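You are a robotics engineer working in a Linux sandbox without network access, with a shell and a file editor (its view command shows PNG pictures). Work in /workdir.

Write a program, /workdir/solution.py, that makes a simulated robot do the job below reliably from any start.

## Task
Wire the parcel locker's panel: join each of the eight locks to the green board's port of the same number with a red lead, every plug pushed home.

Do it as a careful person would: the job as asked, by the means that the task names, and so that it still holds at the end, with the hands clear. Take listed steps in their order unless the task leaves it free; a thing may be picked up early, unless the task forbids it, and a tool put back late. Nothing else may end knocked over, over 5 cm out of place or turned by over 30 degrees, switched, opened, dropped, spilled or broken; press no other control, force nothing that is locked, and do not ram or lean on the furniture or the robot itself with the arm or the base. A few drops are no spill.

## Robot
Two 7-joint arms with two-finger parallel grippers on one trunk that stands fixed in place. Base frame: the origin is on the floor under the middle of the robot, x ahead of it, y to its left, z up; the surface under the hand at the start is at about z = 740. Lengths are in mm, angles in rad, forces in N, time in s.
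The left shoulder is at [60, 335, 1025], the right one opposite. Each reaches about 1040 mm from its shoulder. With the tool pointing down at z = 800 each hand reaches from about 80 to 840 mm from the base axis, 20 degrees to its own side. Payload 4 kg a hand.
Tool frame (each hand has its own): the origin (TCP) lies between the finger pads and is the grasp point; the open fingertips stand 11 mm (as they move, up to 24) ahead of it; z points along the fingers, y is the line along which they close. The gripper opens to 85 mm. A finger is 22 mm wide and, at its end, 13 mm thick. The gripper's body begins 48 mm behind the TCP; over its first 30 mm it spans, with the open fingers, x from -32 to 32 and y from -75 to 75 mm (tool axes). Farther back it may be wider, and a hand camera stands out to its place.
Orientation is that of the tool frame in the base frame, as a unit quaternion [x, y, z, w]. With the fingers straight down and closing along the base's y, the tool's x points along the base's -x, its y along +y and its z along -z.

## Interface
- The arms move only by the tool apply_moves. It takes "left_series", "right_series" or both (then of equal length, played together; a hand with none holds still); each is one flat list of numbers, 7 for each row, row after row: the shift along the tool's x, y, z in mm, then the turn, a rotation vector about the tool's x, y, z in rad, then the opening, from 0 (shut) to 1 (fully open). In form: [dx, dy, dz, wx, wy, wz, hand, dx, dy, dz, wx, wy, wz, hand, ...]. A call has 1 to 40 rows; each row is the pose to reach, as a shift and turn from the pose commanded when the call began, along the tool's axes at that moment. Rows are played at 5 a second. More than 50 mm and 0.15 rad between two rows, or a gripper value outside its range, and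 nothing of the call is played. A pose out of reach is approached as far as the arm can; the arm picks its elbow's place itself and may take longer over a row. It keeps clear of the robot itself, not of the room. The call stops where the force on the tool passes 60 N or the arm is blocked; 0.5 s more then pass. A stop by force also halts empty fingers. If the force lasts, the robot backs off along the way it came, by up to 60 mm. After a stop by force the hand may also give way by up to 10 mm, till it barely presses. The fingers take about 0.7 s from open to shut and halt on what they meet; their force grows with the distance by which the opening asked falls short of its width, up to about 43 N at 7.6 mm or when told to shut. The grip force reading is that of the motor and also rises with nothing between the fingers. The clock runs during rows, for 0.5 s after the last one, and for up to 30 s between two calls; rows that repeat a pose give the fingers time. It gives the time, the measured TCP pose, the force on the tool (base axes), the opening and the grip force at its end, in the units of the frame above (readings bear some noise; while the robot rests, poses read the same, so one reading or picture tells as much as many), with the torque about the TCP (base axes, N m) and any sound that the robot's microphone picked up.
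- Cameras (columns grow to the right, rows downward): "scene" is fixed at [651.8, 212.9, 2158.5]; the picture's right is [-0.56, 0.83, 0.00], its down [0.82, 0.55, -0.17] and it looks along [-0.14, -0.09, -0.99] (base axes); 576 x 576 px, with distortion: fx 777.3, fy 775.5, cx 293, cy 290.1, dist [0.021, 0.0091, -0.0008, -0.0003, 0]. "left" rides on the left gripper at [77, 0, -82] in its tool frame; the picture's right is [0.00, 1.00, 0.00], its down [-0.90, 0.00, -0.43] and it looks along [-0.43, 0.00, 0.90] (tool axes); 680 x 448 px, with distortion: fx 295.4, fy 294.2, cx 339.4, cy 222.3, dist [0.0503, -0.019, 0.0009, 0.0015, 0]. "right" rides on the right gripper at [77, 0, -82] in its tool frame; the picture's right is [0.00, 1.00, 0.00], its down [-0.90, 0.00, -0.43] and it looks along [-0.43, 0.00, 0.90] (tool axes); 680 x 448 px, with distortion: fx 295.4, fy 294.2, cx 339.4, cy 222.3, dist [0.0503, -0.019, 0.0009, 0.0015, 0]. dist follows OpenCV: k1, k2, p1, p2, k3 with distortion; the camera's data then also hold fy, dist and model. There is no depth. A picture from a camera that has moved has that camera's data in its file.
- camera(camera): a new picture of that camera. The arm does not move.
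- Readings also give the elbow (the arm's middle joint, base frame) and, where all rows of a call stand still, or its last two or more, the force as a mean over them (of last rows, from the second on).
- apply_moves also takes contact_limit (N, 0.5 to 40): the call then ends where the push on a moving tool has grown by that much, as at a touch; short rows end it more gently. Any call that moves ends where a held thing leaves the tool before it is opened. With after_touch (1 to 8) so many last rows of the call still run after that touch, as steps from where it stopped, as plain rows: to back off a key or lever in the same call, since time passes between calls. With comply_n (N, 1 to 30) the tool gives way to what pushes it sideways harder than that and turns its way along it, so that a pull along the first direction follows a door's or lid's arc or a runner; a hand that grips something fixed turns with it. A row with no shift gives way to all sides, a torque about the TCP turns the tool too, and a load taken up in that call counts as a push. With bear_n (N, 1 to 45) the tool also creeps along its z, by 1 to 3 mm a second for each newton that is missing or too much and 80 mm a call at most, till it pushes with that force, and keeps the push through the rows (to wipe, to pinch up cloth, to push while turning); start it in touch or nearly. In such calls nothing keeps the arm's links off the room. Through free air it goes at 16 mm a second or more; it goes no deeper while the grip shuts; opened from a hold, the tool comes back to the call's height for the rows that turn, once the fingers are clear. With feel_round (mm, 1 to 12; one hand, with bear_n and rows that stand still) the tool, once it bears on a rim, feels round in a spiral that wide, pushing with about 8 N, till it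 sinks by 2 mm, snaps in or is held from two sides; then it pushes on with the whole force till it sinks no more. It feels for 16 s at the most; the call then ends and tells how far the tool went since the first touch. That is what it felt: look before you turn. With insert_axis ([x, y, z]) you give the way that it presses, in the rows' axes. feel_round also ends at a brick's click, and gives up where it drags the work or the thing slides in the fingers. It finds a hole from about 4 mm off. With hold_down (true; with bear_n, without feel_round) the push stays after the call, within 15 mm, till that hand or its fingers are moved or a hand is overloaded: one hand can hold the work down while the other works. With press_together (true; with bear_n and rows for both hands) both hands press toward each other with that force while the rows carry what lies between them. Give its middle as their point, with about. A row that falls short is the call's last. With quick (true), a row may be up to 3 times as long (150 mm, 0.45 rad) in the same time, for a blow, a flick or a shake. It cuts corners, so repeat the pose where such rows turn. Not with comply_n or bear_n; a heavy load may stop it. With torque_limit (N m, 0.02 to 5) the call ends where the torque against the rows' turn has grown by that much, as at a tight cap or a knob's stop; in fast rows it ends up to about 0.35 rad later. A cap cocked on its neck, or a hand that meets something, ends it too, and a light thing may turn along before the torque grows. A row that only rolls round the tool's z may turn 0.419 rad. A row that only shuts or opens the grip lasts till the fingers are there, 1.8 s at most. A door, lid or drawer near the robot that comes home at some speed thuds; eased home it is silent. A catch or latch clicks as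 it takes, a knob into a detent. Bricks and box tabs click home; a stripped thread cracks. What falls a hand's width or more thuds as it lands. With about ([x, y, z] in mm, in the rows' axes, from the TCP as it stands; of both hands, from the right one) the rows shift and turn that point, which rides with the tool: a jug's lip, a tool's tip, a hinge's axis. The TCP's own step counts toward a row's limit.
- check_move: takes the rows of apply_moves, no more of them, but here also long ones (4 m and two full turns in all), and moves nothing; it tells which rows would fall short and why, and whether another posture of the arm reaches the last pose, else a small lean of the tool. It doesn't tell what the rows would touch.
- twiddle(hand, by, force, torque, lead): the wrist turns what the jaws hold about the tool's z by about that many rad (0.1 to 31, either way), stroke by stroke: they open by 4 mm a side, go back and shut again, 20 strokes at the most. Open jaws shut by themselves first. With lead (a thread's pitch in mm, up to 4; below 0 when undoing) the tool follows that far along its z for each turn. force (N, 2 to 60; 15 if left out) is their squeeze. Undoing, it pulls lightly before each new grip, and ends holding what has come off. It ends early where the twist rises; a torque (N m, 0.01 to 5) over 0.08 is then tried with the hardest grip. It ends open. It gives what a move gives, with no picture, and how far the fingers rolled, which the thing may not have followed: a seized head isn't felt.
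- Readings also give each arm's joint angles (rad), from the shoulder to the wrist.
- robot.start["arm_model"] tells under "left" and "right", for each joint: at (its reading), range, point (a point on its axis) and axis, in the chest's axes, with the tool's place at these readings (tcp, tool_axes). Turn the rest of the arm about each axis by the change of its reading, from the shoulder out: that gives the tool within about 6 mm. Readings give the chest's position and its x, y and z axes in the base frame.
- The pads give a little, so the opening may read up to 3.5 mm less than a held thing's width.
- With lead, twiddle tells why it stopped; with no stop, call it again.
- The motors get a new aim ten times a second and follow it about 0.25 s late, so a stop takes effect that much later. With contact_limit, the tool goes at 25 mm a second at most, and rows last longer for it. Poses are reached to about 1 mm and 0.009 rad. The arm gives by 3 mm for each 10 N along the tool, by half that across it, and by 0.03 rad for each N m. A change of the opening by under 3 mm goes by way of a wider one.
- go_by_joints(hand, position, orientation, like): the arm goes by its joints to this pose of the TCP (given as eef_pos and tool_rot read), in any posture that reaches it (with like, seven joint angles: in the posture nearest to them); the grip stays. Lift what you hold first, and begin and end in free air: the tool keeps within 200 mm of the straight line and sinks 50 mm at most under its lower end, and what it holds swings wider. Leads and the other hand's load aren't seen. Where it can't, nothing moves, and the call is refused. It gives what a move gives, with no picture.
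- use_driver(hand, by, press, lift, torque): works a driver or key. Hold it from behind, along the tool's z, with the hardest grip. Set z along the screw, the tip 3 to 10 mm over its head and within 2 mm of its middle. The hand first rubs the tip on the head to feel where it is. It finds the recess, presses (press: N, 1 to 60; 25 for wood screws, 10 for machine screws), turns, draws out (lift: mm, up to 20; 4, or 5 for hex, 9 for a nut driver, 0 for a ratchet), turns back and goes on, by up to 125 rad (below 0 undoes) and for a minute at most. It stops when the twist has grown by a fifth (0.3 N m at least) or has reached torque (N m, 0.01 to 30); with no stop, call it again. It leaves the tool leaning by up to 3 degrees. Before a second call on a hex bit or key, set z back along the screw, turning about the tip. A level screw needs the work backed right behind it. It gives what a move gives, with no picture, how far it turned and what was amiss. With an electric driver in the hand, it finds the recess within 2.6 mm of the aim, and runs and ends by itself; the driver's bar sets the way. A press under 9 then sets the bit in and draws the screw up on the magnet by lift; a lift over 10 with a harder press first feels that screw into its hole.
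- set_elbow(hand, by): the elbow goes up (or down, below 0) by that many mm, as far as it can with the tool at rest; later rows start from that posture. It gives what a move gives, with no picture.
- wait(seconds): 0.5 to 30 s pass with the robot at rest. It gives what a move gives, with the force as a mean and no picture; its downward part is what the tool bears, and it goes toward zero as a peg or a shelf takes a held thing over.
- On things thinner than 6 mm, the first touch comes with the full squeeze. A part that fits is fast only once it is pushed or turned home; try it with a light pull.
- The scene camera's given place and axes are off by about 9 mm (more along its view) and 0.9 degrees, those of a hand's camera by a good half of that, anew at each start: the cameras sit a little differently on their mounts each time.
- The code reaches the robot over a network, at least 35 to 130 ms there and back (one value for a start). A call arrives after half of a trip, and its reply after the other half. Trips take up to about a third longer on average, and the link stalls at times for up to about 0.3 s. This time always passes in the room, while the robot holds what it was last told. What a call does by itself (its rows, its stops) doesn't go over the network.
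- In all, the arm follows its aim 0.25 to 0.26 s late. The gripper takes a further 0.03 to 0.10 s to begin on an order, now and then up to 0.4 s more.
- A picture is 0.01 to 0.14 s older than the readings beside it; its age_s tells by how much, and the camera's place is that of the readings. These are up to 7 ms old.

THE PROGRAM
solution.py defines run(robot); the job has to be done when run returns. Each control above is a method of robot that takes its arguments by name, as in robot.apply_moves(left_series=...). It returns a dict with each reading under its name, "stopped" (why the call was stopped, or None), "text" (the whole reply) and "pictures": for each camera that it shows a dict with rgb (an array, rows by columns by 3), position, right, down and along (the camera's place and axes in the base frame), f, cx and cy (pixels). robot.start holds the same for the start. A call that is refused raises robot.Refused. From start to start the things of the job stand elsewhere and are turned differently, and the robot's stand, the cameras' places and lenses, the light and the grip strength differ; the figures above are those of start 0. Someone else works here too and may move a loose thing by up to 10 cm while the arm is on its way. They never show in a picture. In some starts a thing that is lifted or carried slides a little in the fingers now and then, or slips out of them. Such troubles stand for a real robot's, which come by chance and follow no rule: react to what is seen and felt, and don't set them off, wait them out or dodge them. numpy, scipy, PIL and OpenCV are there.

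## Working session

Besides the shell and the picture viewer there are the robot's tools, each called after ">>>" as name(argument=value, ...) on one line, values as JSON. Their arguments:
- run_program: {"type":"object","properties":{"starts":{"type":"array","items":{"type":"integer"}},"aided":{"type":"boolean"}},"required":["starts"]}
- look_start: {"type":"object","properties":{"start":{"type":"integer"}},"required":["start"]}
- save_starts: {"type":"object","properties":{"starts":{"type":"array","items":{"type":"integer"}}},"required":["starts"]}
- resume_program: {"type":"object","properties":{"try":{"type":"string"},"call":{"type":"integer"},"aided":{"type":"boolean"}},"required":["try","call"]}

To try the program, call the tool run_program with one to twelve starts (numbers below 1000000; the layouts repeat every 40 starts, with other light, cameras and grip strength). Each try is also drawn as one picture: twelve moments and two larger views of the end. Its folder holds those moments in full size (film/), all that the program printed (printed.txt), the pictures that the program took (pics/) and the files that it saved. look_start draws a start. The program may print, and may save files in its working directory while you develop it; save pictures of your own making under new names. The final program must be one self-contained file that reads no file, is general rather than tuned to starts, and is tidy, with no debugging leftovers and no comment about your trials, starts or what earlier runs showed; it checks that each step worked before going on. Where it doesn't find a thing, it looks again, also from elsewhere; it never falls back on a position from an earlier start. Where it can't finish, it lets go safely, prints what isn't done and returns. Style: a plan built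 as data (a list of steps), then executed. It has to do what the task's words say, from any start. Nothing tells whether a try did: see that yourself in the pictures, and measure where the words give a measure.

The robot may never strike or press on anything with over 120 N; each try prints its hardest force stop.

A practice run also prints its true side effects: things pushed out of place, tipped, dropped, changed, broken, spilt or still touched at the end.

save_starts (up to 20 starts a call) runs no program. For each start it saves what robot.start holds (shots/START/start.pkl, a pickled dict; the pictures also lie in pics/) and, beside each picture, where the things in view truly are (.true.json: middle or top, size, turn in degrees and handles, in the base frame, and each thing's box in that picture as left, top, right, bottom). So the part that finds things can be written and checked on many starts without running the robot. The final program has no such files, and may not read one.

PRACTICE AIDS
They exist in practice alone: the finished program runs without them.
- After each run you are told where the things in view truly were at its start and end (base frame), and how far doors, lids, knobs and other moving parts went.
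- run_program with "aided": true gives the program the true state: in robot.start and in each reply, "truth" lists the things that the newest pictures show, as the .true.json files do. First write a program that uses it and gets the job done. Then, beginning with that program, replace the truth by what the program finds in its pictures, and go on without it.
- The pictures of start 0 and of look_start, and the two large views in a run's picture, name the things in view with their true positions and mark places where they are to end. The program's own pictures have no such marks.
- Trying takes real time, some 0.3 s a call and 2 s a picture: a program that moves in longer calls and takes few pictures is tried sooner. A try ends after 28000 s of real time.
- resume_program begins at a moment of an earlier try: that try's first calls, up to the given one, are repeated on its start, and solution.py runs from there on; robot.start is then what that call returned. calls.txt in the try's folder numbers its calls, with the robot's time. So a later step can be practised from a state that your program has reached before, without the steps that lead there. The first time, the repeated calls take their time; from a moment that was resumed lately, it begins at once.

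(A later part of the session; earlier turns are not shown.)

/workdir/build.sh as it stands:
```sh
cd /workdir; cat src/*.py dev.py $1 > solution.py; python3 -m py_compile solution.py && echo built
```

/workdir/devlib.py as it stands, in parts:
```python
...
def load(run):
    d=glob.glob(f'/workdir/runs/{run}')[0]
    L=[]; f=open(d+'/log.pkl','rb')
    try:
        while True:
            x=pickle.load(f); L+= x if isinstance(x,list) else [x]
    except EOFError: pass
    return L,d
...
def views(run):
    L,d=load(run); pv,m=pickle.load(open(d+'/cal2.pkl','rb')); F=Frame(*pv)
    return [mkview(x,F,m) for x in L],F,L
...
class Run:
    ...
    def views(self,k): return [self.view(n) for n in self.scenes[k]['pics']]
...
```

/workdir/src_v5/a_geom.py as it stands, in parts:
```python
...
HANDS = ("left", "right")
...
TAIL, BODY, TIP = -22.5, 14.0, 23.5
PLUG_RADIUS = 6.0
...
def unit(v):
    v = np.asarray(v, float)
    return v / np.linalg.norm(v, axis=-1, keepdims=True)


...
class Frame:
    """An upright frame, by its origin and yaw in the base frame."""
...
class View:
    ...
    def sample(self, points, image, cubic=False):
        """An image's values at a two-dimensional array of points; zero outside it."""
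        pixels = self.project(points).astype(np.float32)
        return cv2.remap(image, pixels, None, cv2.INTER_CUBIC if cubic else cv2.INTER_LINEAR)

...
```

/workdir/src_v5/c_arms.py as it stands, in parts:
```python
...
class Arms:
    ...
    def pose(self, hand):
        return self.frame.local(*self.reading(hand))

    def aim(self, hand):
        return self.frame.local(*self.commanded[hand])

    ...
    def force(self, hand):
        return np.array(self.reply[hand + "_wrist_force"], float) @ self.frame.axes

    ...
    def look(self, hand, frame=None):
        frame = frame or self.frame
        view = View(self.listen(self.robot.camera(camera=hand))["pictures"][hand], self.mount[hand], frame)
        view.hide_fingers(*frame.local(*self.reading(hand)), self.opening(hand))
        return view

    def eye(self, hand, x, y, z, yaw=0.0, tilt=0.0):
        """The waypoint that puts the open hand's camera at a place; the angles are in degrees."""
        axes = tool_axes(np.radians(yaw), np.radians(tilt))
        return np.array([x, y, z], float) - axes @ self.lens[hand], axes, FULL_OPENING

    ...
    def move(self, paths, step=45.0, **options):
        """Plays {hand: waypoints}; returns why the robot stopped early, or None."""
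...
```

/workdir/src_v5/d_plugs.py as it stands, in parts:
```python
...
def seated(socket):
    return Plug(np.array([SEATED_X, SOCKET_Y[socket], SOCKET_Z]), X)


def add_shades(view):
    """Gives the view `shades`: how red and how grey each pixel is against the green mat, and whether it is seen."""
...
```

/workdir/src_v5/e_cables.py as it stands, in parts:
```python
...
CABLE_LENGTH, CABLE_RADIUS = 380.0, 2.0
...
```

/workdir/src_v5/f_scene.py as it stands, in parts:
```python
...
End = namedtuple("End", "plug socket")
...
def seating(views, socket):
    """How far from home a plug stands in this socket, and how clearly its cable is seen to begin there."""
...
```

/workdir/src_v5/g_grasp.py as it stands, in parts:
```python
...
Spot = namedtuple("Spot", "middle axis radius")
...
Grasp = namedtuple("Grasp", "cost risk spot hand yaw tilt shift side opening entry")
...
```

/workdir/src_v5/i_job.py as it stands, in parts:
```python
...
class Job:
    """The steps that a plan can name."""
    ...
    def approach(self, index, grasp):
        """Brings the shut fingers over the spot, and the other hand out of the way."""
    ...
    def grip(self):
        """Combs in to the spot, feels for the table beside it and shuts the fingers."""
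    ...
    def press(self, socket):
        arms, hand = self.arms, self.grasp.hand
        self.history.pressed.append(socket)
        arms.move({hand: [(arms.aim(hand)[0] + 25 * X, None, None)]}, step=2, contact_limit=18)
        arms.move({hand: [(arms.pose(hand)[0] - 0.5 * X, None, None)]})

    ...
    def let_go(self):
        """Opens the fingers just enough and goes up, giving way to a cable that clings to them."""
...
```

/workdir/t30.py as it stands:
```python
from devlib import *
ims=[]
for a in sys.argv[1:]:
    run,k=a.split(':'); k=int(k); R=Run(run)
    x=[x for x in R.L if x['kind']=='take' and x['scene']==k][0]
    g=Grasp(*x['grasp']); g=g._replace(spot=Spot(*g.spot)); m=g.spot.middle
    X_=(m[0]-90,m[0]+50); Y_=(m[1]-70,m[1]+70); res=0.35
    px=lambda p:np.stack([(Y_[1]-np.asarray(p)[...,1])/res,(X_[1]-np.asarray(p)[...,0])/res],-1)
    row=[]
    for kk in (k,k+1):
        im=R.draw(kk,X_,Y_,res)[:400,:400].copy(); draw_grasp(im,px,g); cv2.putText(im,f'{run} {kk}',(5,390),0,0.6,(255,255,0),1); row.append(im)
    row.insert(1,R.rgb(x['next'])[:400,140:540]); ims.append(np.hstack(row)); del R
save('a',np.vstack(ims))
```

View /workdir/v/a.png

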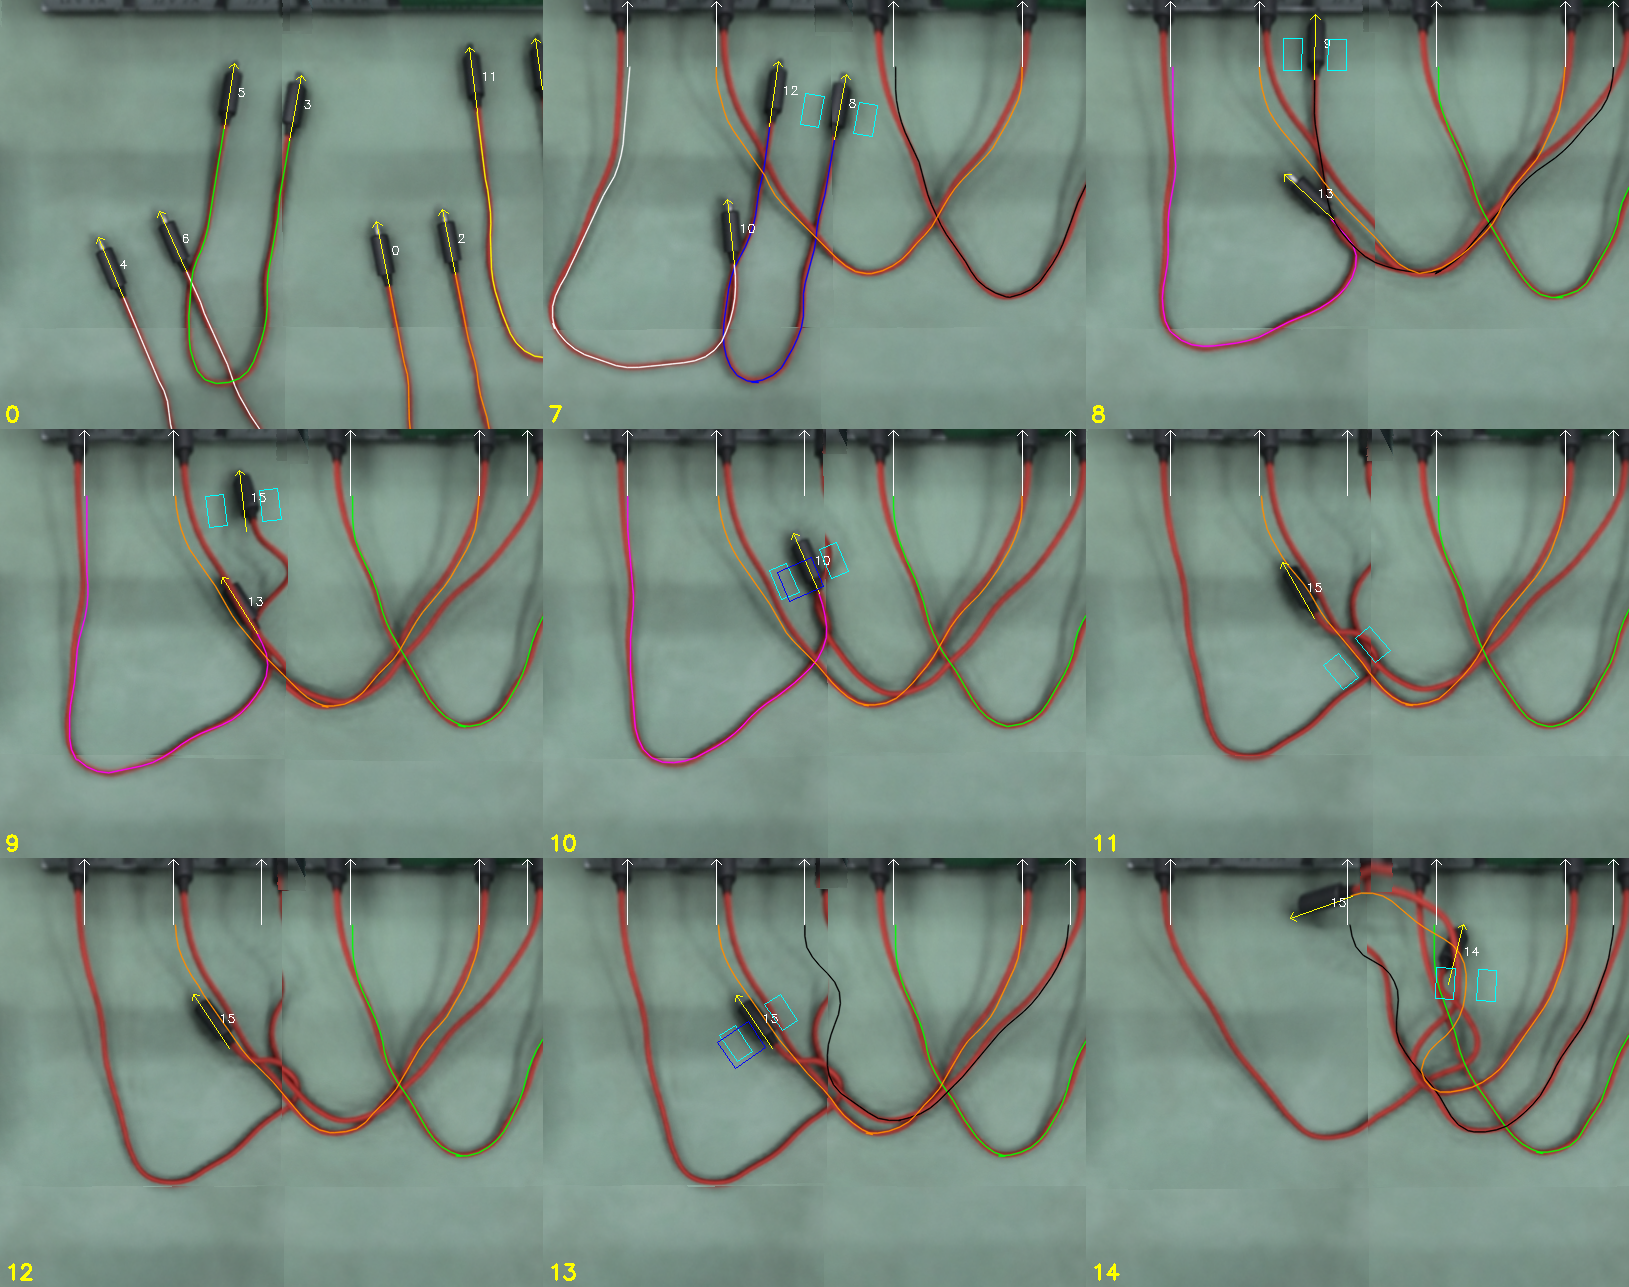

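```bash
cd /workdir && for a in "86 8" "86 10" "104 4" "80 11" "86 13"; do set -- $a; echo "--- $a"; awk "/^SCENE $2 /,/^SCENE $(($2+1)) /" runs/015_start$1/dev.txt | grep -v '^SCENE\|pic\|plan' | cut -c1-150 | head -$([ $2 = 13 ] && echo 16 || echo 6); done; python3 t30.py 015_start86:8 015_start86:10 015_start104:4
```

```text
--- 86 8
TAKE c234 9  [-23.  260.    6.4] hd -1 pt -3 cost 1.1 risk 0.7 l yaw -1 tilt 10 sh -5.0 side 0 open 18 
  c237 t=437.9 l [-31.4 261.2  48.5] e [-0.8  1.1 -1.2] r [  0 -12   6] F [-0.4  0.5  0.9] o 1.1 0.0 
  c238 t=439.6 l [-31.5 259.9  43.2] e [-1.5  0.7  0.4] r [  0 -12   6] F [-0.5 -1.   0. ] o 18.0 0.1 
  c239 t=441.3 l [-31.4 260.5  31.6] e [0. 0. 0.] r [0 0 0] F [-2.6 -0.4 -0.2] o 18.0 0.1 stopped in row 5 (left hand): the force on the tool changed 
  c240 t=442.8 l [-31.7 262.   32.2] e [-0.3  1.5  0.6] r [2 0 2] F [-3.6  0.7  1. ] o 12.3 28.6 
  c241 t=445.0 l [-60.  260.5  88. ] e [ 0.  -0.  -0.2] r [ 0  0 -2] F [ 0.3 -0.3  0.2] o 12.3 27.4 
--- 86 10
TAKE c284 10  [-84.3 235.9   6.3] hd 23 pt -0 cost 0.9 risk 0.8 l yaw 23 tilt 10 sh -5.0 side 0 open 25 [-6.  6.]
  c287 t=517.5 l [-99.1 239.3  49.1] e [-0.7  0.6  0.7] r [ -1 -10   2] F [-0.4  0.4 -1.2] o 2.2 0.0 
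  c288 t=519.2 l [-90.8 232.3  41.9] e [1.1 0.1 2.2] r [ -1 -10   2] F [0.1 0.4 0.3] o 25.1 0.1 
  c289 t=521.0 l [-90.5 232.9  29.2] e [0. 0. 0.] r [0 0 0] F [-0.   1.3  1.4] o 25.1 0.1 stopped in row 6 (left hand): the force on the tool changed 
  c290 t=522.6 l [-91.1 232.   29.5] e [-0.6 -0.9  0.3] r [-2 -2  0] F [ 0.7 -1.5  2.4] o 12.9 27.8 
  c291 t=524.8 l [-97.4 237.1  34. ] e [-0.9 -1.8 -1.2] r [0 0 0] F [ 0.5 -0.6  0.8] o 12.9 28.2 
--- 104 4
TAKE c130 13  [-44.1  67.9   6.6] hd -42 pt -2 cost 0.7 risk 0.0 l yaw -30 tilt 10 sh -5.0 side 0 open 25 
  c133 t=258.7 l [-51.   72.9  51. ] e [-0.1 -0.   1.4] r [-6 -5 -2] F [ 0.8  0.  -0.4] o 2.7 0.2 
  c134 t=260.5 l [-50.9  73.2  41.4] e [-0.   0.3  1. ] r [-5 -3 -2] F [ 0.  -0.1 -0.2] o 25.2 0.0 
  c135 t=262.3 l [-51.5  72.7  29.3] e [0. 0. 0.] r [0 0 0] F [-1.6 -0.3  1. ] o 25.2 0.0 stopped in row 6 (left hand): the force on the tool changed 
  c136 t=264.1 l [-49.7  73.4  29.7] e [1.8 0.7 0.4] r [0 0 0] F [-0.5 -0.4  2.8] o 12.9 37.6 
  c137 t=265.6 l [-58.7  73.   85.4] e [ 1.3  0.3 -0.3] r [2 1 0] F [ 0.3  0.5 -0.4] o 12.9 37.1 
--- 80 11
TAKE c300 13  [-121.6 -105.5    7. ] hd 64 pt -2 cost 13.6 risk 12.4 r yaw 64 tilt 10 sh -2.5 side 2 open 18 
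  c303 t=513.2 r [-127.7 -109.8   50. ] e [-0.9  0.5 -0.7] r [ 3 -1  1] F [0.3 0.  0.5] o 2.1 0.0 
  c304 t=514.7 r [-126.3 -109.9   42.6] e [-0.3  0.8 -0.6] r [ 1 -2 -1] F [-0.7 -0.1  0. ] o 18.4 0.1 
  c305 t=516.5 r [-126.1 -110.    29.5] e [0. 0. 0.] r [0 0 0] F [-1.   0.1  2.1] o 18.4 0.4 stopped in row 6 (right hand): the force on the tool chan
  c306 t=517.9 r [-126.2 -109.5   29.9] e [-0.1  0.5  0.4] r [ 1 -2  0] F [0.6 1.  2.1] o 12.8 35.1 
  c307 t=519.2 r [-125.9 -111.3   85.6] e [ 0.2 -1.3 -0.3] r [1 3 0] F [-0.7  0.3 -0.9] o 12.8 34.9 
--- 86 13
TAKE c354 15  [-104.6  272.     8.6] hd 34 pt -13 cost 15.3 risk 15.1 l yaw 34 tilt -3 sh -5.0 side 0 open 25 [-12.  12.]
  c357 t=635.3 l [-117.3  281.9   55.7] e [ 1.8 -0.6  2.1] r [-1  0  1] F [-0.2  0.8  0.3] o 2.5 0.0 
  c358 t=637.1 l [-106.2  271.3   45.5] e [2.5 0.3 1.7] r [-3  0  1] F [ 0.3 -0.2  0.1] o 25.0 0.0 
  c359 t=639.4 l [-106.4  270.1   25.2] e [0. 0. 0.] r [0 0 0] F [-0.6  0.4  1.2] o 25.7 0.4 stopped in row 8 (left hand): the force on the tool chang
  c360 t=641.0 l [-106.2  270.2   25.6] e [0.2 0.1 0.4] r [2 1 0] F [ 0.2 -0.2  0.6] o 12.6 27.5 
  c361 t=643.0 l [-112.9  279.7   31.9] e [0. 0. 0.] r [0 0 0] F [ 3.1 -0.5  0.8] o 12.6 27.9 stopped in row 6 (left hand): the force on the tool chan
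  c362 t=644.3 l [-111.5  279.4   78.4] e [ 1.4 -0.3 -3.2] r [1 4 2] F [ 7.8  0.8 -3.8] o 12.6 27.9 
INSERT ('port', 1) [-3.8  0.  19.4] [-99.9  -0.   -5. ]
  c364 t=647.2 l [-31.9 117.3  53.7] e [-1.6 -1.7 -1.9] r [ 0 10 -5] F [-0.6  0.5 -0.1] o 12.6 27.4 
   >> ['heard: pop']
  c365 t=648.0 l [-30.1 119.2  56.6] e [-0.8 -1.6 -1.2] r [ 0  8 -5] F [-0.7  0.7  0.3] o 12.6 28.0 
  c366 t=650.6 l [-21.4 118.5  56.5] e [0. 0. 0.] r [0 0 0] F [-4.5  1.   2.5] o 12.6 27.8 stopped in row 10 (left hand): the force on the tool change
  c367 t=651.6 l [-28.8 121.7  56.3] e [ 0.5  1.  -1.5] r [0 0 1] F [-0.7 -0.1  0.6] o 12.6 27.8 
  c368 t=661.3 l [-21.4 118.4  55.8] e [0. 0. 0.] r [0 0 0] F [-1.1  0.9 -0.4] o 12.6 28.2 stopped in row 1 (left hand): it sank and bears again, or i
   >> ['the left tool went since the first touch: [1.8, 0.0, -0.1]']
  c369 t=663.3 l [-46.7 120.1  57.3] e [-0.4 -0.7 -0.5] r [0 4 1] F [ 0.2  1.1 -0.6] o 12.6 27.4 
```

View /workdir/v/a.png

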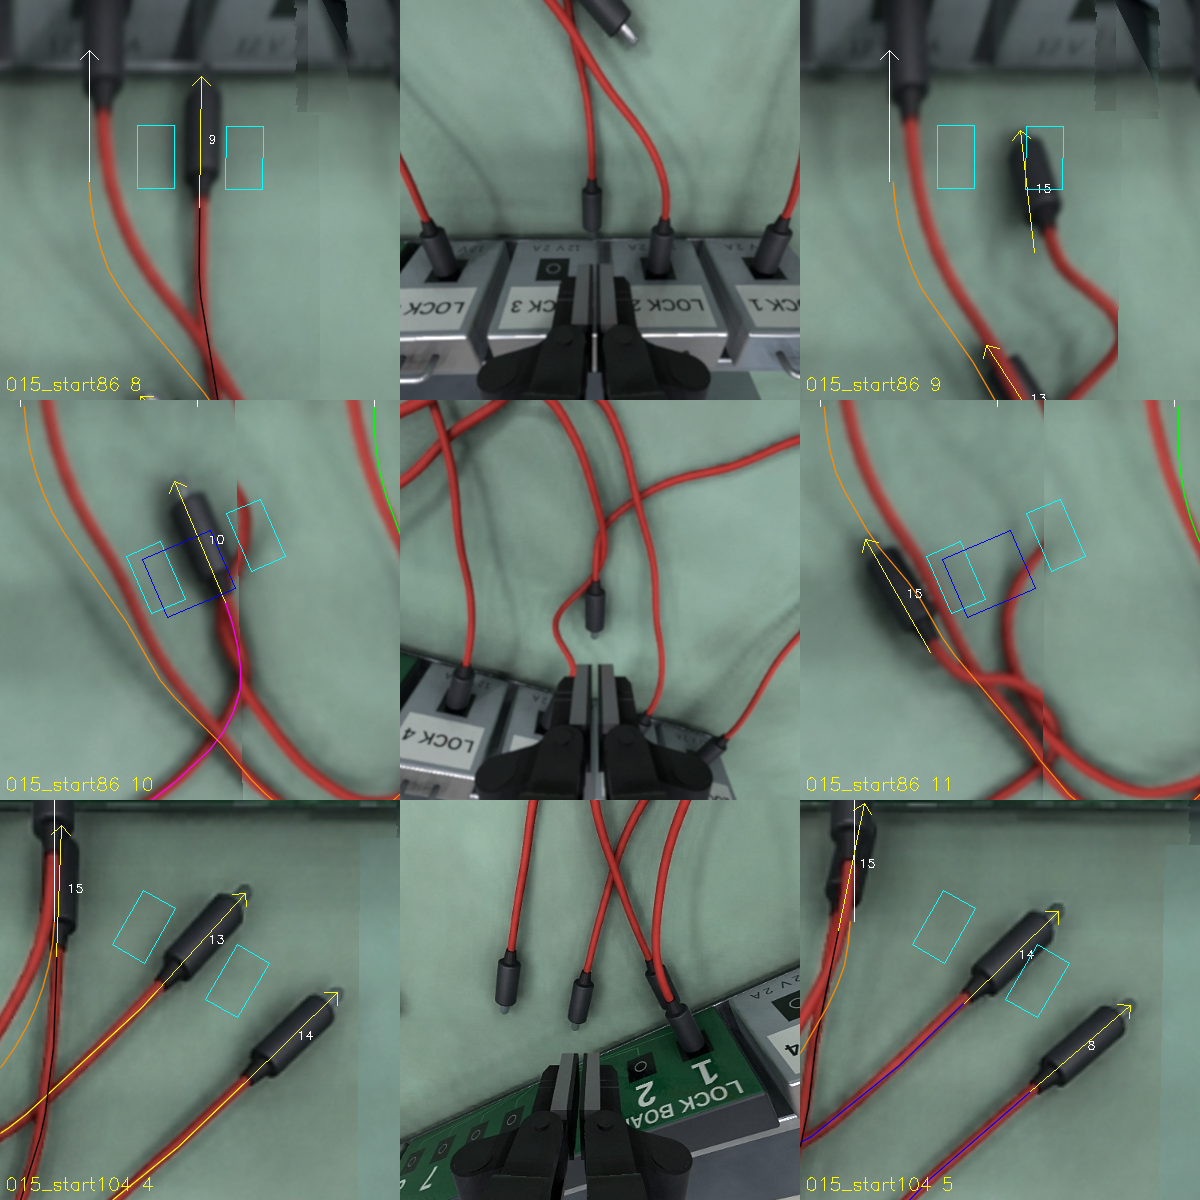

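```bash
cd /workdir && python3 - <<'EOF'
import re
for s in (80,94,104,87):
  print('==',s)
  for blk in open(f'runs/015_start{s}/dev.txt',errors='ignore').read().split('\nSCENE ')[1:]:
    k=blk.split()[0]; o=re.search(r'out (\{.*\})',blk).group(1).replace('np.float64','').replace("'",'').replace('(','').replace(')','')
    i=re.search(r'(INSERT|PRESS) \((.*?)\)',blk); tr=re.search(r'TROUBLE c\d+ (.*)',blk)
    if s==80 and 7<int(k)<16 or s==94 and int(k)>17 or int(k)>=(25 if s==104 else 20) and s!=80: print(k,o,i.group(0) if i else '',tr.group(1)[:30] if tr else '',re.findall(r'heard: \w+',blk))
EOF
awk '/^SCENE 11 /,/^SCENE 12 /' runs/015_start80/dev.txt | grep -v '^SCENE\|pic\|plan' | cut -c1-150 | tail -8;  awk '/^SCENE 20 /,/^SCENE 21 /' runs/015_start94/dev.txt | grep -v '^SCENE\|pic\|plan' | cut -c1-150
```

```text
== 80
8 {l7: -0.5} INSERT ('lock', 6)  ['heard: snap']
9 {l7: -0.5}   []
10 {l7: -0.5}  the fingers did not get just w []
11 {l7: -0.5}  the plug is held too high to b ['heard: pop']
12 {l7: -0.5, p5: 0.5}   []
13 {l7: -0.5, p5: 0.5} INSERT ('port', 6)  ['heard: snap']
14 {l7: -0.5, p5: 0.5}   []
15 {l7: -0.5, p5: 1.0} INSERT ('lock', 5)  ['heard: snap']
== 94
18 {l2: 0.0, p1: 2.0, l1: 0.5, l4: 0.0, p3: 0.0, p6: -0.5, l3: 1.0, p2: 0.0}   []
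19 {l2: 0.0, p1: 2.0, l1: 1.0, l4: 0.0, p3: 0.0, p6: -0.5, l3: 1.0, p2: 0.0} INSERT ('lock', 5)  ['heard: snap']
20 {l2: 0.5, p1: 2.5, l1: 1.0, l4: 0.5, p3: 0.5, p6: -0.5, l3: 1.5, p2: 0.0} PRESS ('lock', 1)  []
21 {l2: 0.5, p1: 2.0, l1: 1.5, l4: 0.0, p3: 0.0, p6: -0.5, l3: 1.0, p2: 0.0} PRESS ('lock', 1)  []
22 {l2: 0.0, p1: 2.0, l1: 0.5, l4: 0.0, p3: 0.0, p6: -0.5, l3: 1.0, p2: 0.0} PRESS ('lock', 3)  []
23 {l2: 1.0, p1: 2.0, l1: 1.5, l4: 0.5, p3: 0.5, p6: -0.5, l3: 1.5, p2: 0.5} PRESS ('lock', 2)  []
24 {l2: 0.0, p1: 2.5, l1: 1.0, l4: 1.0, p3: 0.5, p6: -0.5, l3: 1.0, p2: 0.0} PRESS ('lock', 3)  []
25 {l2: 0.0, p1: 2.0, p7: -0.5, p4: -0.5, l1: 0.5, l4: 0.5, p3: 1.0, p6: 0.5, l3: 1.0, p2: 0.5, l6: -0.5, p5: -0.5, p8: -0.5}  the fingers did not get just w []
26 {l2: 0.0, p1: 3.0, l1: 0.5, l4: 0.0, p3: 0.5, l3: 1.5, p2: 0.0} PRESS ('port', 1)  []
27 {l2: 0.0, p1: 1.5, l1: 0.5, l4: 0.0, p3: 0.5, p6: -0.5, l3: 1.5, p2: 0.0} PRESS ('port', 1)  []
28 {l2: 0.0, p1: 1.5, l1: 0.5, l4: 0.0, p3: 0.0, p6: -0.5, l3: 1.5, p2: 0.0}   []
== 104
25 {p3: -0.5, p6: -0.5, l1: 0.5, p2: -0.5, l3: 0.0, p1: 0.5, l6: -0.5, p4: -0.5}   []
== 87
20 {p4: 0.0, l3: 0.5, p2: 0.5, l7: -0.5}   []
  c307 t=519.2 r [-125.9 -111.3   85.6] e [ 0.2 -1.3 -0.3] r [1 3 0] F [-0.7  0.3 -0.9] o 12.8 34.9 
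TROUBLE c308 the plug is held too high to be put in
LAY_DOWN
  c309 t=521.5 r [-216.9 -160.1   49.6] e [-0.8 -0.1 -0.3] r [0 0 0] F [0.3 0.2 0. ] o 12.8 34.7 
   >> ['heard: pop']
  c310 t=523.4 r [-217.2 -160.3   29.7] e [0. 0. 0.] r [0 0 0] F [0.2 0.5 0.7] o 12.8 35.0 stopped in row 5 (right hand): the force on the tool change
  c311 t=524.7 r [-216.3 -159.9   30. ] e [0.9 0.4 0.3] r [0 0 0] F [1.6 0.6 0.1] o 21.3 0.1 
  c312 t=529.3 r [-216.7 -159.6  124.6] e [ 0.5  0.7 -0.4] r [0 0 0] F [-0.1 -0.2 -0.2] o 21.3 0.1 
TAKE c524 8  [-14. 361.  36.] hd 0 pt 0 cost 0.1 risk 0.0 l yaw 0 tilt 10 sh -5.0 side 0 open 25 
  c526 t=864.7 l [-26.8 357.   78.3] e [-3.5 -4.   1. ] r [ -4 -12   2] F [-0.5 -0.3 -0.1] o 2.3 0.0 
  c527 t=866.4 l [-22.8 362.7  70.2] e [-2.5 -1.6  1.7] r [ -4 -12   2] F [0.3 0.1 0.7] o 25.6 0.0 
  c528 t=867.8 l [-22.6 363.3  56.5] e [-2.3 -1.   1.5] r [ -4 -12   2] F [0.4 0.1 0.4] o 25.6 0.1 
  c529 t=869.4 l [-22.6 362.8  56.5] e [-2.3 -1.5  1.5] r [ -4 -12   0] F [-0.7 -1.9  0.7] o 12.9 38.1 
PRESS ('lock', 1)
  c530 t=871.4 l [-22.2 362.4  56.4] e [0. 0. 0.] r [0 0 0] F [-0.  -1.6 -0.2] o 12.9 38.1 stopped in row 7 (left hand): the force on the tool changed
  c531 t=872.2 l [-22.6 362.1  56. ] e [ 0.1 -0.3 -0.4] r [  6 -12   3] F [-2.1  0.8  0.4] o 12.9 37.6 
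  c532 t=873.6 l [-21.8 361.5  56.6] e [ 0.9 -0.9  0.2] r [  6 -12   3] F [-0.5 -0.3  0.1] o 21.7 0.0 
  c533 t=876.9 l [-22.9 362.3 124.5] e [-0.2 -0.1 -0.5] r [  6 -14   3] F [-0.1 -0.2 -0.6] o 21.7 0.1 
```

```bash
cd /workdir && cat exp.py | head -50; sed -n 128,138p runs/015_start104/calls.txt | cut -c1-140; python3 -c "
import json,glob
d=json.load(open(glob.glob('shots/0/pics/*left*.true.json')[0])); print([t for t in d['things'] if t['name']=='barrel plug'][0], set(t['name'] for t in d['things']))"; grep '^SCENE 4 ' runs/015_start104/dev.txt | cut -c1-400
```

```text
CAMERA=np.array([77.,0,-82])
def eye(panel,u,out,height,yaw=0,tilt=0):
    axes=tool_axes(panel.yaw+np.radians(yaw),np.radians(tilt))
    return panel.point(u,height-SOCKET_HEIGHT,out)-axes@CAMERA,axes,85
def run(robot):
    arms=Arms(robot)
    panel,score=find_panel([View(arms.robot.start['pictures'][h]) for h in HANDS])
    shots=[]
    for u,out,height,yaw,tilt in [(220,190,200,0,18),(130,125,200,40,10),(290,140,200,-30,10),(250,110,215,0,-3)]:
        arms.move({h:[eye(panel,SIDE[h]*u,out,height,SIDE[h]*yaw,tilt)] for h in HANDS})
        shots+=[(h,arms.look(h)) for h in HANDS]
    panel,arms.mount,miss,counts=calibrate(shots,panel)
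    np.set_printoptions(precision=3); print('CAL',panel.values,arms.mount,miss,counts); np.set_printoptions(precision=1)
    pickle.dump((panel.values,arms.mount),open('cal.pkl','wb'))
    for ul,ur,out,height in [(330,-110,172,230),(110,-330,172,230),(220,-220,330,280)]:
        arms.move({'left':[eye(panel,ul,out,height)],'right':[eye(panel,ur,out,height)]})
        for h in HANDS: arms.look(h)
128 243.8 s apply_moves
129 243.9 s camera
130 244.1 s camera
131 256.1 s apply_moves
132 256.2 s camera
133 258.7 s apply_moves
134 260.5 s apply_moves
135 262.3 s apply_moves
136 264.1 s apply_moves
137 265.6 s apply_moves
138 265.9 s camera
{'name': 'barrel plug', 'centre': [418.0, 386.0, 746.0], 'size': [13.0, 13.0, 46.0], 'yaw': -88.0, 'tilt': 90, 'foot_top_z': [740.0, 753.0], 'box': [424, 131, 434, 159]} {'lock lead', 'barrel plug'}
SCENE 4 c130 pics 48..55 ends 16 dt 7  13(-44,68,7|-42)-14(-78,37,6|-46) 14/15 ; 11(-172,335,7|-24)-12(-191,292,7|-24) 7/60 ; 8(-117,-38,6|-16)-10(-130,-83,6|-16) 10/60 ; 6(-50,-367,6|-21)-7(-67,-412,6|-22) 9/60 ; 4(-109,-278,7|9)-9(-118,-232,7|12) 9/60 ; L6-5(-132,-117,7|53) 12/60 ; L3-15(-26,117,7|-2) 15/15 ; P1-L1 13/60
```

```bash
cd /workdir && python3 - <<'EOF'
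from devlib import *
R=Run('015_start104'); n=R.scenes[4]['pics']; fr=R.pics[n[0]]['frame']; ms={R.pics[k]['hand']:R.pics[k]['mount'].tolist() for k in n}
open('x_latch.py','w').write(f'''
def run(robot):
    st=dict(robot.start); pics=dict(st.get('pictures') or {{}})
    class R0: pass
    for h in HANDS:
        pics[h]=robot.camera(camera=h)['pictures'][h]
    robot.start['pictures']=pics
    job=Job(robot); arms=job.arms; arms.frame=Frame(*{fr.tolist()}); arms.mount={{h:np.array(m) for h,m in {ms}.items()}}
    h='left'; p,a=arms.pose(h)
    np.set_printoptions(precision=2)
    for z in (32,30,29,28,27,26,25,24):
        arms.move({{h:[(p*[1,1,0]+z*Z,None,None)]+[(None,None,None)]*3}},step=4)
        print('z',z,arms.pose(h)[0],arms.force(h),np.array(arms.reply['left_moment'])@arms.frame.axes)
    arms.move({{h:[(p*[1,1,0]+125*Z,None,None)]}})
    so=('port',1); g=Grasp(0,0,Spot(*seated(so),PLUG_RADIUS),h,0.0,np.radians(10),-5.0,0.0,25.0,np.zeros(3))
    def measure(tag):
        vs=[]
        for y in (60,180):
            arms.move({{h:[arms.eye(h,-120,y,210,0,0)]}}); vs.append(add_shades(arms.look(h)))
        t=[x for x in arms._last.get('truth',[]) if x['name']=='barrel plug' and x['centre'][2]>770]
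        print(tag,seating(vs,so),[(x['centre'],x['yaw']) for x in t],arms.heard); arms.heard=''
    def take():
        job.scene=R0(); job.scene.ends=[End(seated(so),so)]; job.approach(0,g); job.grip()
    measure('start')
    for d in (3,5,-1,6,7,8,10,12):
        take()
        if d<0: job.press(so)
        else:
            p0=arms.pose(h)[0]; arms.move({{h:[(arms.aim(h)[0]-d*X,None,None)]+[(None,None,None)]*3}},step=1); print('  pull',d,arms.pose(h)[0]-p0,arms.force(h))
        popped='pop' in arms.heard
        job.let_go(); measure(d)
        if popped: break
''')
EOF
sh build.sh x_latch.py
```

```text
built
```

>>> resume_program(try="015_start104", call=134, aided=true)

```text
start 104: the program ran to its end; ended at 371 s after 76 calls; force stops 0; side effects: none; picture: runs/016_start104/film.png
truly, at the start (base frame, mm): lock lead middle [394.0, 340.0, 743.0]; barrel plug middle [509.0, 315.0, 746.0], turned -114.0 degrees; barrel plug middle [490.0, 272.0, 746.0], turned -114.0 degrees; lock lead middle [523.0, 233.0, 743.0]; barrel plug middle [634.0, 277.0, 746.0], turned -83.0 degrees; barrel plug middle [639.0, 231.0, 746.0], turned -83.0 degrees; lock lead middle [449.0, 65.0, 744.0]; barrel plug middle [542.0, 146.0, 747.0], turned -56.0 degrees; barrel plug middle [554.0, 102.0, 749.0], turned -56.0 degrees; lock lead middle [516.0, 82.0, 744.0]; barrel plug middle [631.0, 54.0, 746.0], turned -117.0 degrees; barrel plug middle [609.0, 13.0, 746.0], turned -115.0 degrees; lock lead middle [446.0, -49.0, 743.0]; barrel plug middle [563.0, -58.0, 746.0], turned -106.0 degrees; barrel plug middle [550.0, -103.0, 746.0], turned -106.0 degrees; lock lead middle [427.0, -207.0, 743.0]
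truly, at the end (base frame, mm): lock lead middle [394.0, 340.0, 743.0]; barrel plug middle [509.0, 315.0, 746.0], turned -114.0 degrees; barrel plug middle [490.0, 272.0, 747.0], turned -114.0 degrees; lock lead middle [565.0, 241.0, 755.0]; barrel plug middle [667.0, 341.0, 776.0], turned -90.0 degrees; barrel plug middle [659.0, 112.0, 747.0], turned -136.0 degrees; lock lead middle [541.0, 164.0, 751.0]; barrel plug middle [667.0, 217.0, 775.0], turned -90.0 degrees; barrel plug middle [638.0, 93.0, 747.0], turned -99.0 degrees; lock lead middle [553.0, 127.0, 744.0]; barrel plug middle [636.0, 46.0, 747.0], turned -142.0 degrees; barrel plug middle [600.0, 19.0, 747.0], turned -143.0 degrees; lock lead middle [446.0, -49.0, 743.0]; barrel plug middle [563.0, -58.0, 746.0], turned -106.0 degrees; barrel plug middle [550.0, -103.0, 746.0], turned -106.0 degrees; lock lead middle [523.0, -258.0, 752.0]
z 32 [-52.53  72.79  32.05] [-0.2 -0.2  0.2] [ 0.01  0.   -0.01]
z 30 [-52.53  72.79  29.95] [-0.1  0.5  0.6] [ 0.04 -0.03 -0.01]
z 29 [-52.73  72.59  29.25] [-0.5 -0.3  0.8] [ 0.03 -0.01  0.04]
z 28 [-52.93  72.79  28.45] [-1.6 -1.1  0.6] [ 0.03 -0.04  0.03]
z 27 [-53.03  72.69  27.95] [-1.3 -0.5  1.4] [ 0.05 -0.04  0.01]
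z 26 [-53.23  72.69  26.45] [-2.6 -0.8  2.9] [ 0.1  -0.05  0.07]
z 25 [-53.33  73.09  26.25] [-1.8 -1.2  1.2] [ 0.12 -0.06  0.08]
z 24 [-53.33  72.99  26.05] [-3.2 -0.6  4.8] [ 0.04 -0.04  0.11]
start (np.float64(0.5), np.float64(0.914080809309232)) [([667.0, 341.0, 776.0], -90.0), ([666.0, 99.0, 775.0], -91.0), ([667.0, 217.0, 775.0], -90.0)]              
  pull 3 [-0.   0.1 -0.2] [ 3.7 -3.7 -0.1]
3 (np.float64(0.5), np.float64(0.9296484726288125)) [([667.0, 341.0, 776.0], -90.0), ([666.0, 99.0, 775.0], -91.0), ([667.0, 217.0, 775.0], -90.0)]             
  pull 5 [-0.2 -0.  -0.2] [ 7.8  -3.89  0.1 ]
5 (np.float64(0.5), np.float64(0.9387133419402398)) [([667.0, 341.0, 776.0], -90.0), ([666.0, 99.0, 775.0], -91.0), ([667.0, 217.0, 775.0], -90.0)]             
-1 (np.float64(0.0), np.float64(0.930114849875554)) [([667.0, 341.0, 776.0], -90.0), ([666.0, 99.0, 775.0], -91.0), ([667.0, 217.0, 775.0], -90.0)]              
  pull 6 [-1.4 -0.  -0.3] [ 8.1  -3.19  0.2 ]
6 (np.float64(1.0), np.float64(0.9428289430892639)) [([667.0, 341.0, 776.0], -90.0), ([665.0, 99.0, 775.0], -91.0), ([667.0, 217.0, 775.0], -90.0)]             
  pull 7 [-7.3   0.09 -0.6 ] [-0.8 -1.7  0.5]
7 (np.float64(-5.5), np.float64(0.0)) [([667.0, 341.0, 776.0], -90.0), ([667.0, 217.0, 775.0], -90.0)]       pop
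```

```bash
cd /workdir && python3 - <<'EOF'
import re,glob,numpy as np
for d in sorted(glob.glob('runs/0*_start*')):
    try: L=open(d+'/dev.txt',errors='ignore').read().split('\nSCENE ')
    except Exception: continue
    for blk in L[1:]:
        m=re.search(r'TAKE c\d+ \d+ (CABLE)? ?\[(.*?)\] hd (\S+) pt (\S+) .*?tilt (\S+)',blk)
        if not m or m.group(1): continue
        p=np.array(m.group(2).split(),float)
        if p[2]>8.5: continue
        c=re.findall(r'\n  c\d+ t=\S+ \w \[(.*?)\] e \[(.*?)\].*? o (\S+) (\S+) ?(.*)',blk)
        k=[i for i,x in enumerate(c) if 9<float(x[2])<15 and float(x[3])>15]
        if not k: continue
        z=float(c[k[0]-1][0].split()[2]); tilt=np.radians(float(m.group(5))); short=z-24.3*np.cos(tilt)-11*abs(np.sin(tilt))
        t=re.search(r'TROUBLE c\d+ (.*)',blk)
        if short>1.6: print(d[5:],blk.split()[0],p.round(),'tilt',m.group(5),'short %.1f'%short,'o',c[k[0]][2],'INS' if 'INSERT' in blk else '',re.findall(r'heard: (\w+)',blk),t.group(1)[:30] if t else '')
EOF
cat > t37.py <<'EOF'
from devlib import *
out={}
for pat in sys.argv[2:]:
  for d in sorted(glob.glob('runs/'+pat)):
    R=Run(d.split('/')[1]); S={}
    for k,s in enumerate(R.scenes):
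        if not s['filled']: continue
        V=R.views(k)[:8]
        for so in s['filled']:
            outs, sides = np.arange(-9.0, 17.0, 0.5), np.arange(-5.0, 5.1)
            tail = seated(so).middle + TAIL * X; per=[]
            for view in V:
                ray = unit(tail - view.position); rim = CABLE_RADIUS * ray[0] / np.hypot(*ray[1:])
                per.append(np.minimum(view.sample(tail + (rim - outs)[:, None] * X + sides[:, None, None] * Y, view.shades) / [0.7, 1, 1], 1) * (300 / np.linalg.norm(tail - view.position)) ** 2)
            S.setdefault(so,[]).append((k,sum(per).astype(np.float32)))
    out[d[5:]]=S; del R
pickle.dump(out,open(sys.argv[1],'wb'))
EOF
(python3 t37.py seatA.pkl '015_start*' &  python3 t37.py seatB.pkl '014_start*'; wait) ; ls -la seat?.pkl
```

```text
009_start0 3 [-121.  130.    8.] tilt 10 short 3.0 o 12.5 INS ['snap'] 
009_start3 16 [-121.  -96.    7.] tilt 6 short 2.6 o 12.8  [] the plug is held too high to b
009_start4 2 [-90.  78.   8.] tilt 10 short 1.7 o 12.9 INS ['snap'] 
009_start4 11 [-47. -74.   7.] tilt 10 short 3.5 o 13.0  [] the plug is held too high to b
009_start6 30 [ -66. -193.    6.] tilt 10 short 5.7 o 12.5  [] the plug is held too high to b
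009_start8 10 [-169. -291.    7.] tilt 6 short 2.3 o 12.8  [] the plug is held too high to b
013_start18 13 [ -37. -125.    6.] tilt 10 short 5.7 o 12.6  [] the plug is held too high to b
013_start21 16 [-108.  109.    8.] tilt 10 short 5.2 o 13.0 INS ['snap'] 
014_start24 11 [-43.  68.   6.] tilt 15 short 2.8 o 13.1  [] the plug is held too high to b
015_start104 4 [-44.  68.   7.] tilt 10 short 3.5 o 12.9  [] the plug is held too high to b
015_start80 11 [-122. -106.    7.] tilt 10 short 3.7 o 12.8  ['pop'] the plug is held too high to b
015_start86 8 [-23. 260.   6.] tilt 10 short 5.8 o 12.3  [] the plug is held too high to b
015_start86 10 [-84. 236.   6.] tilt 10 short 3.4 o 12.9  [] the plug is held too high to b
-rw-r--r-- 1 agent agent 16805263 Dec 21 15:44 seatA.pkl
-rw-r--r-- 1 agent agent 15361927 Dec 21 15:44 seatB.pkl
```

```bash
cd /workdir && ls src && wc -l src/*.py dev.py && cat build.sh
```

```text
a_geom.py
b_panel.py
c_arms.py
d_plugs.py
e_cables.py
f_scene.py
g_grasp.py
h_plan.py
i_job.py
  137 src/a_geom.py
  144 src/b_panel.py
  123 src/c_arms.py
  185 src/d_plugs.py
  124 src/e_cables.py
  154 src/f_scene.py
  224 src/g_grasp.py
  233 src/h_plan.py
  266 src/i_job.py
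   75 dev.py
 1665 total
cd /workdir; cat src/*.py dev.py $1 > solution.py; python3 -m py_compile solution.py && echo built
```

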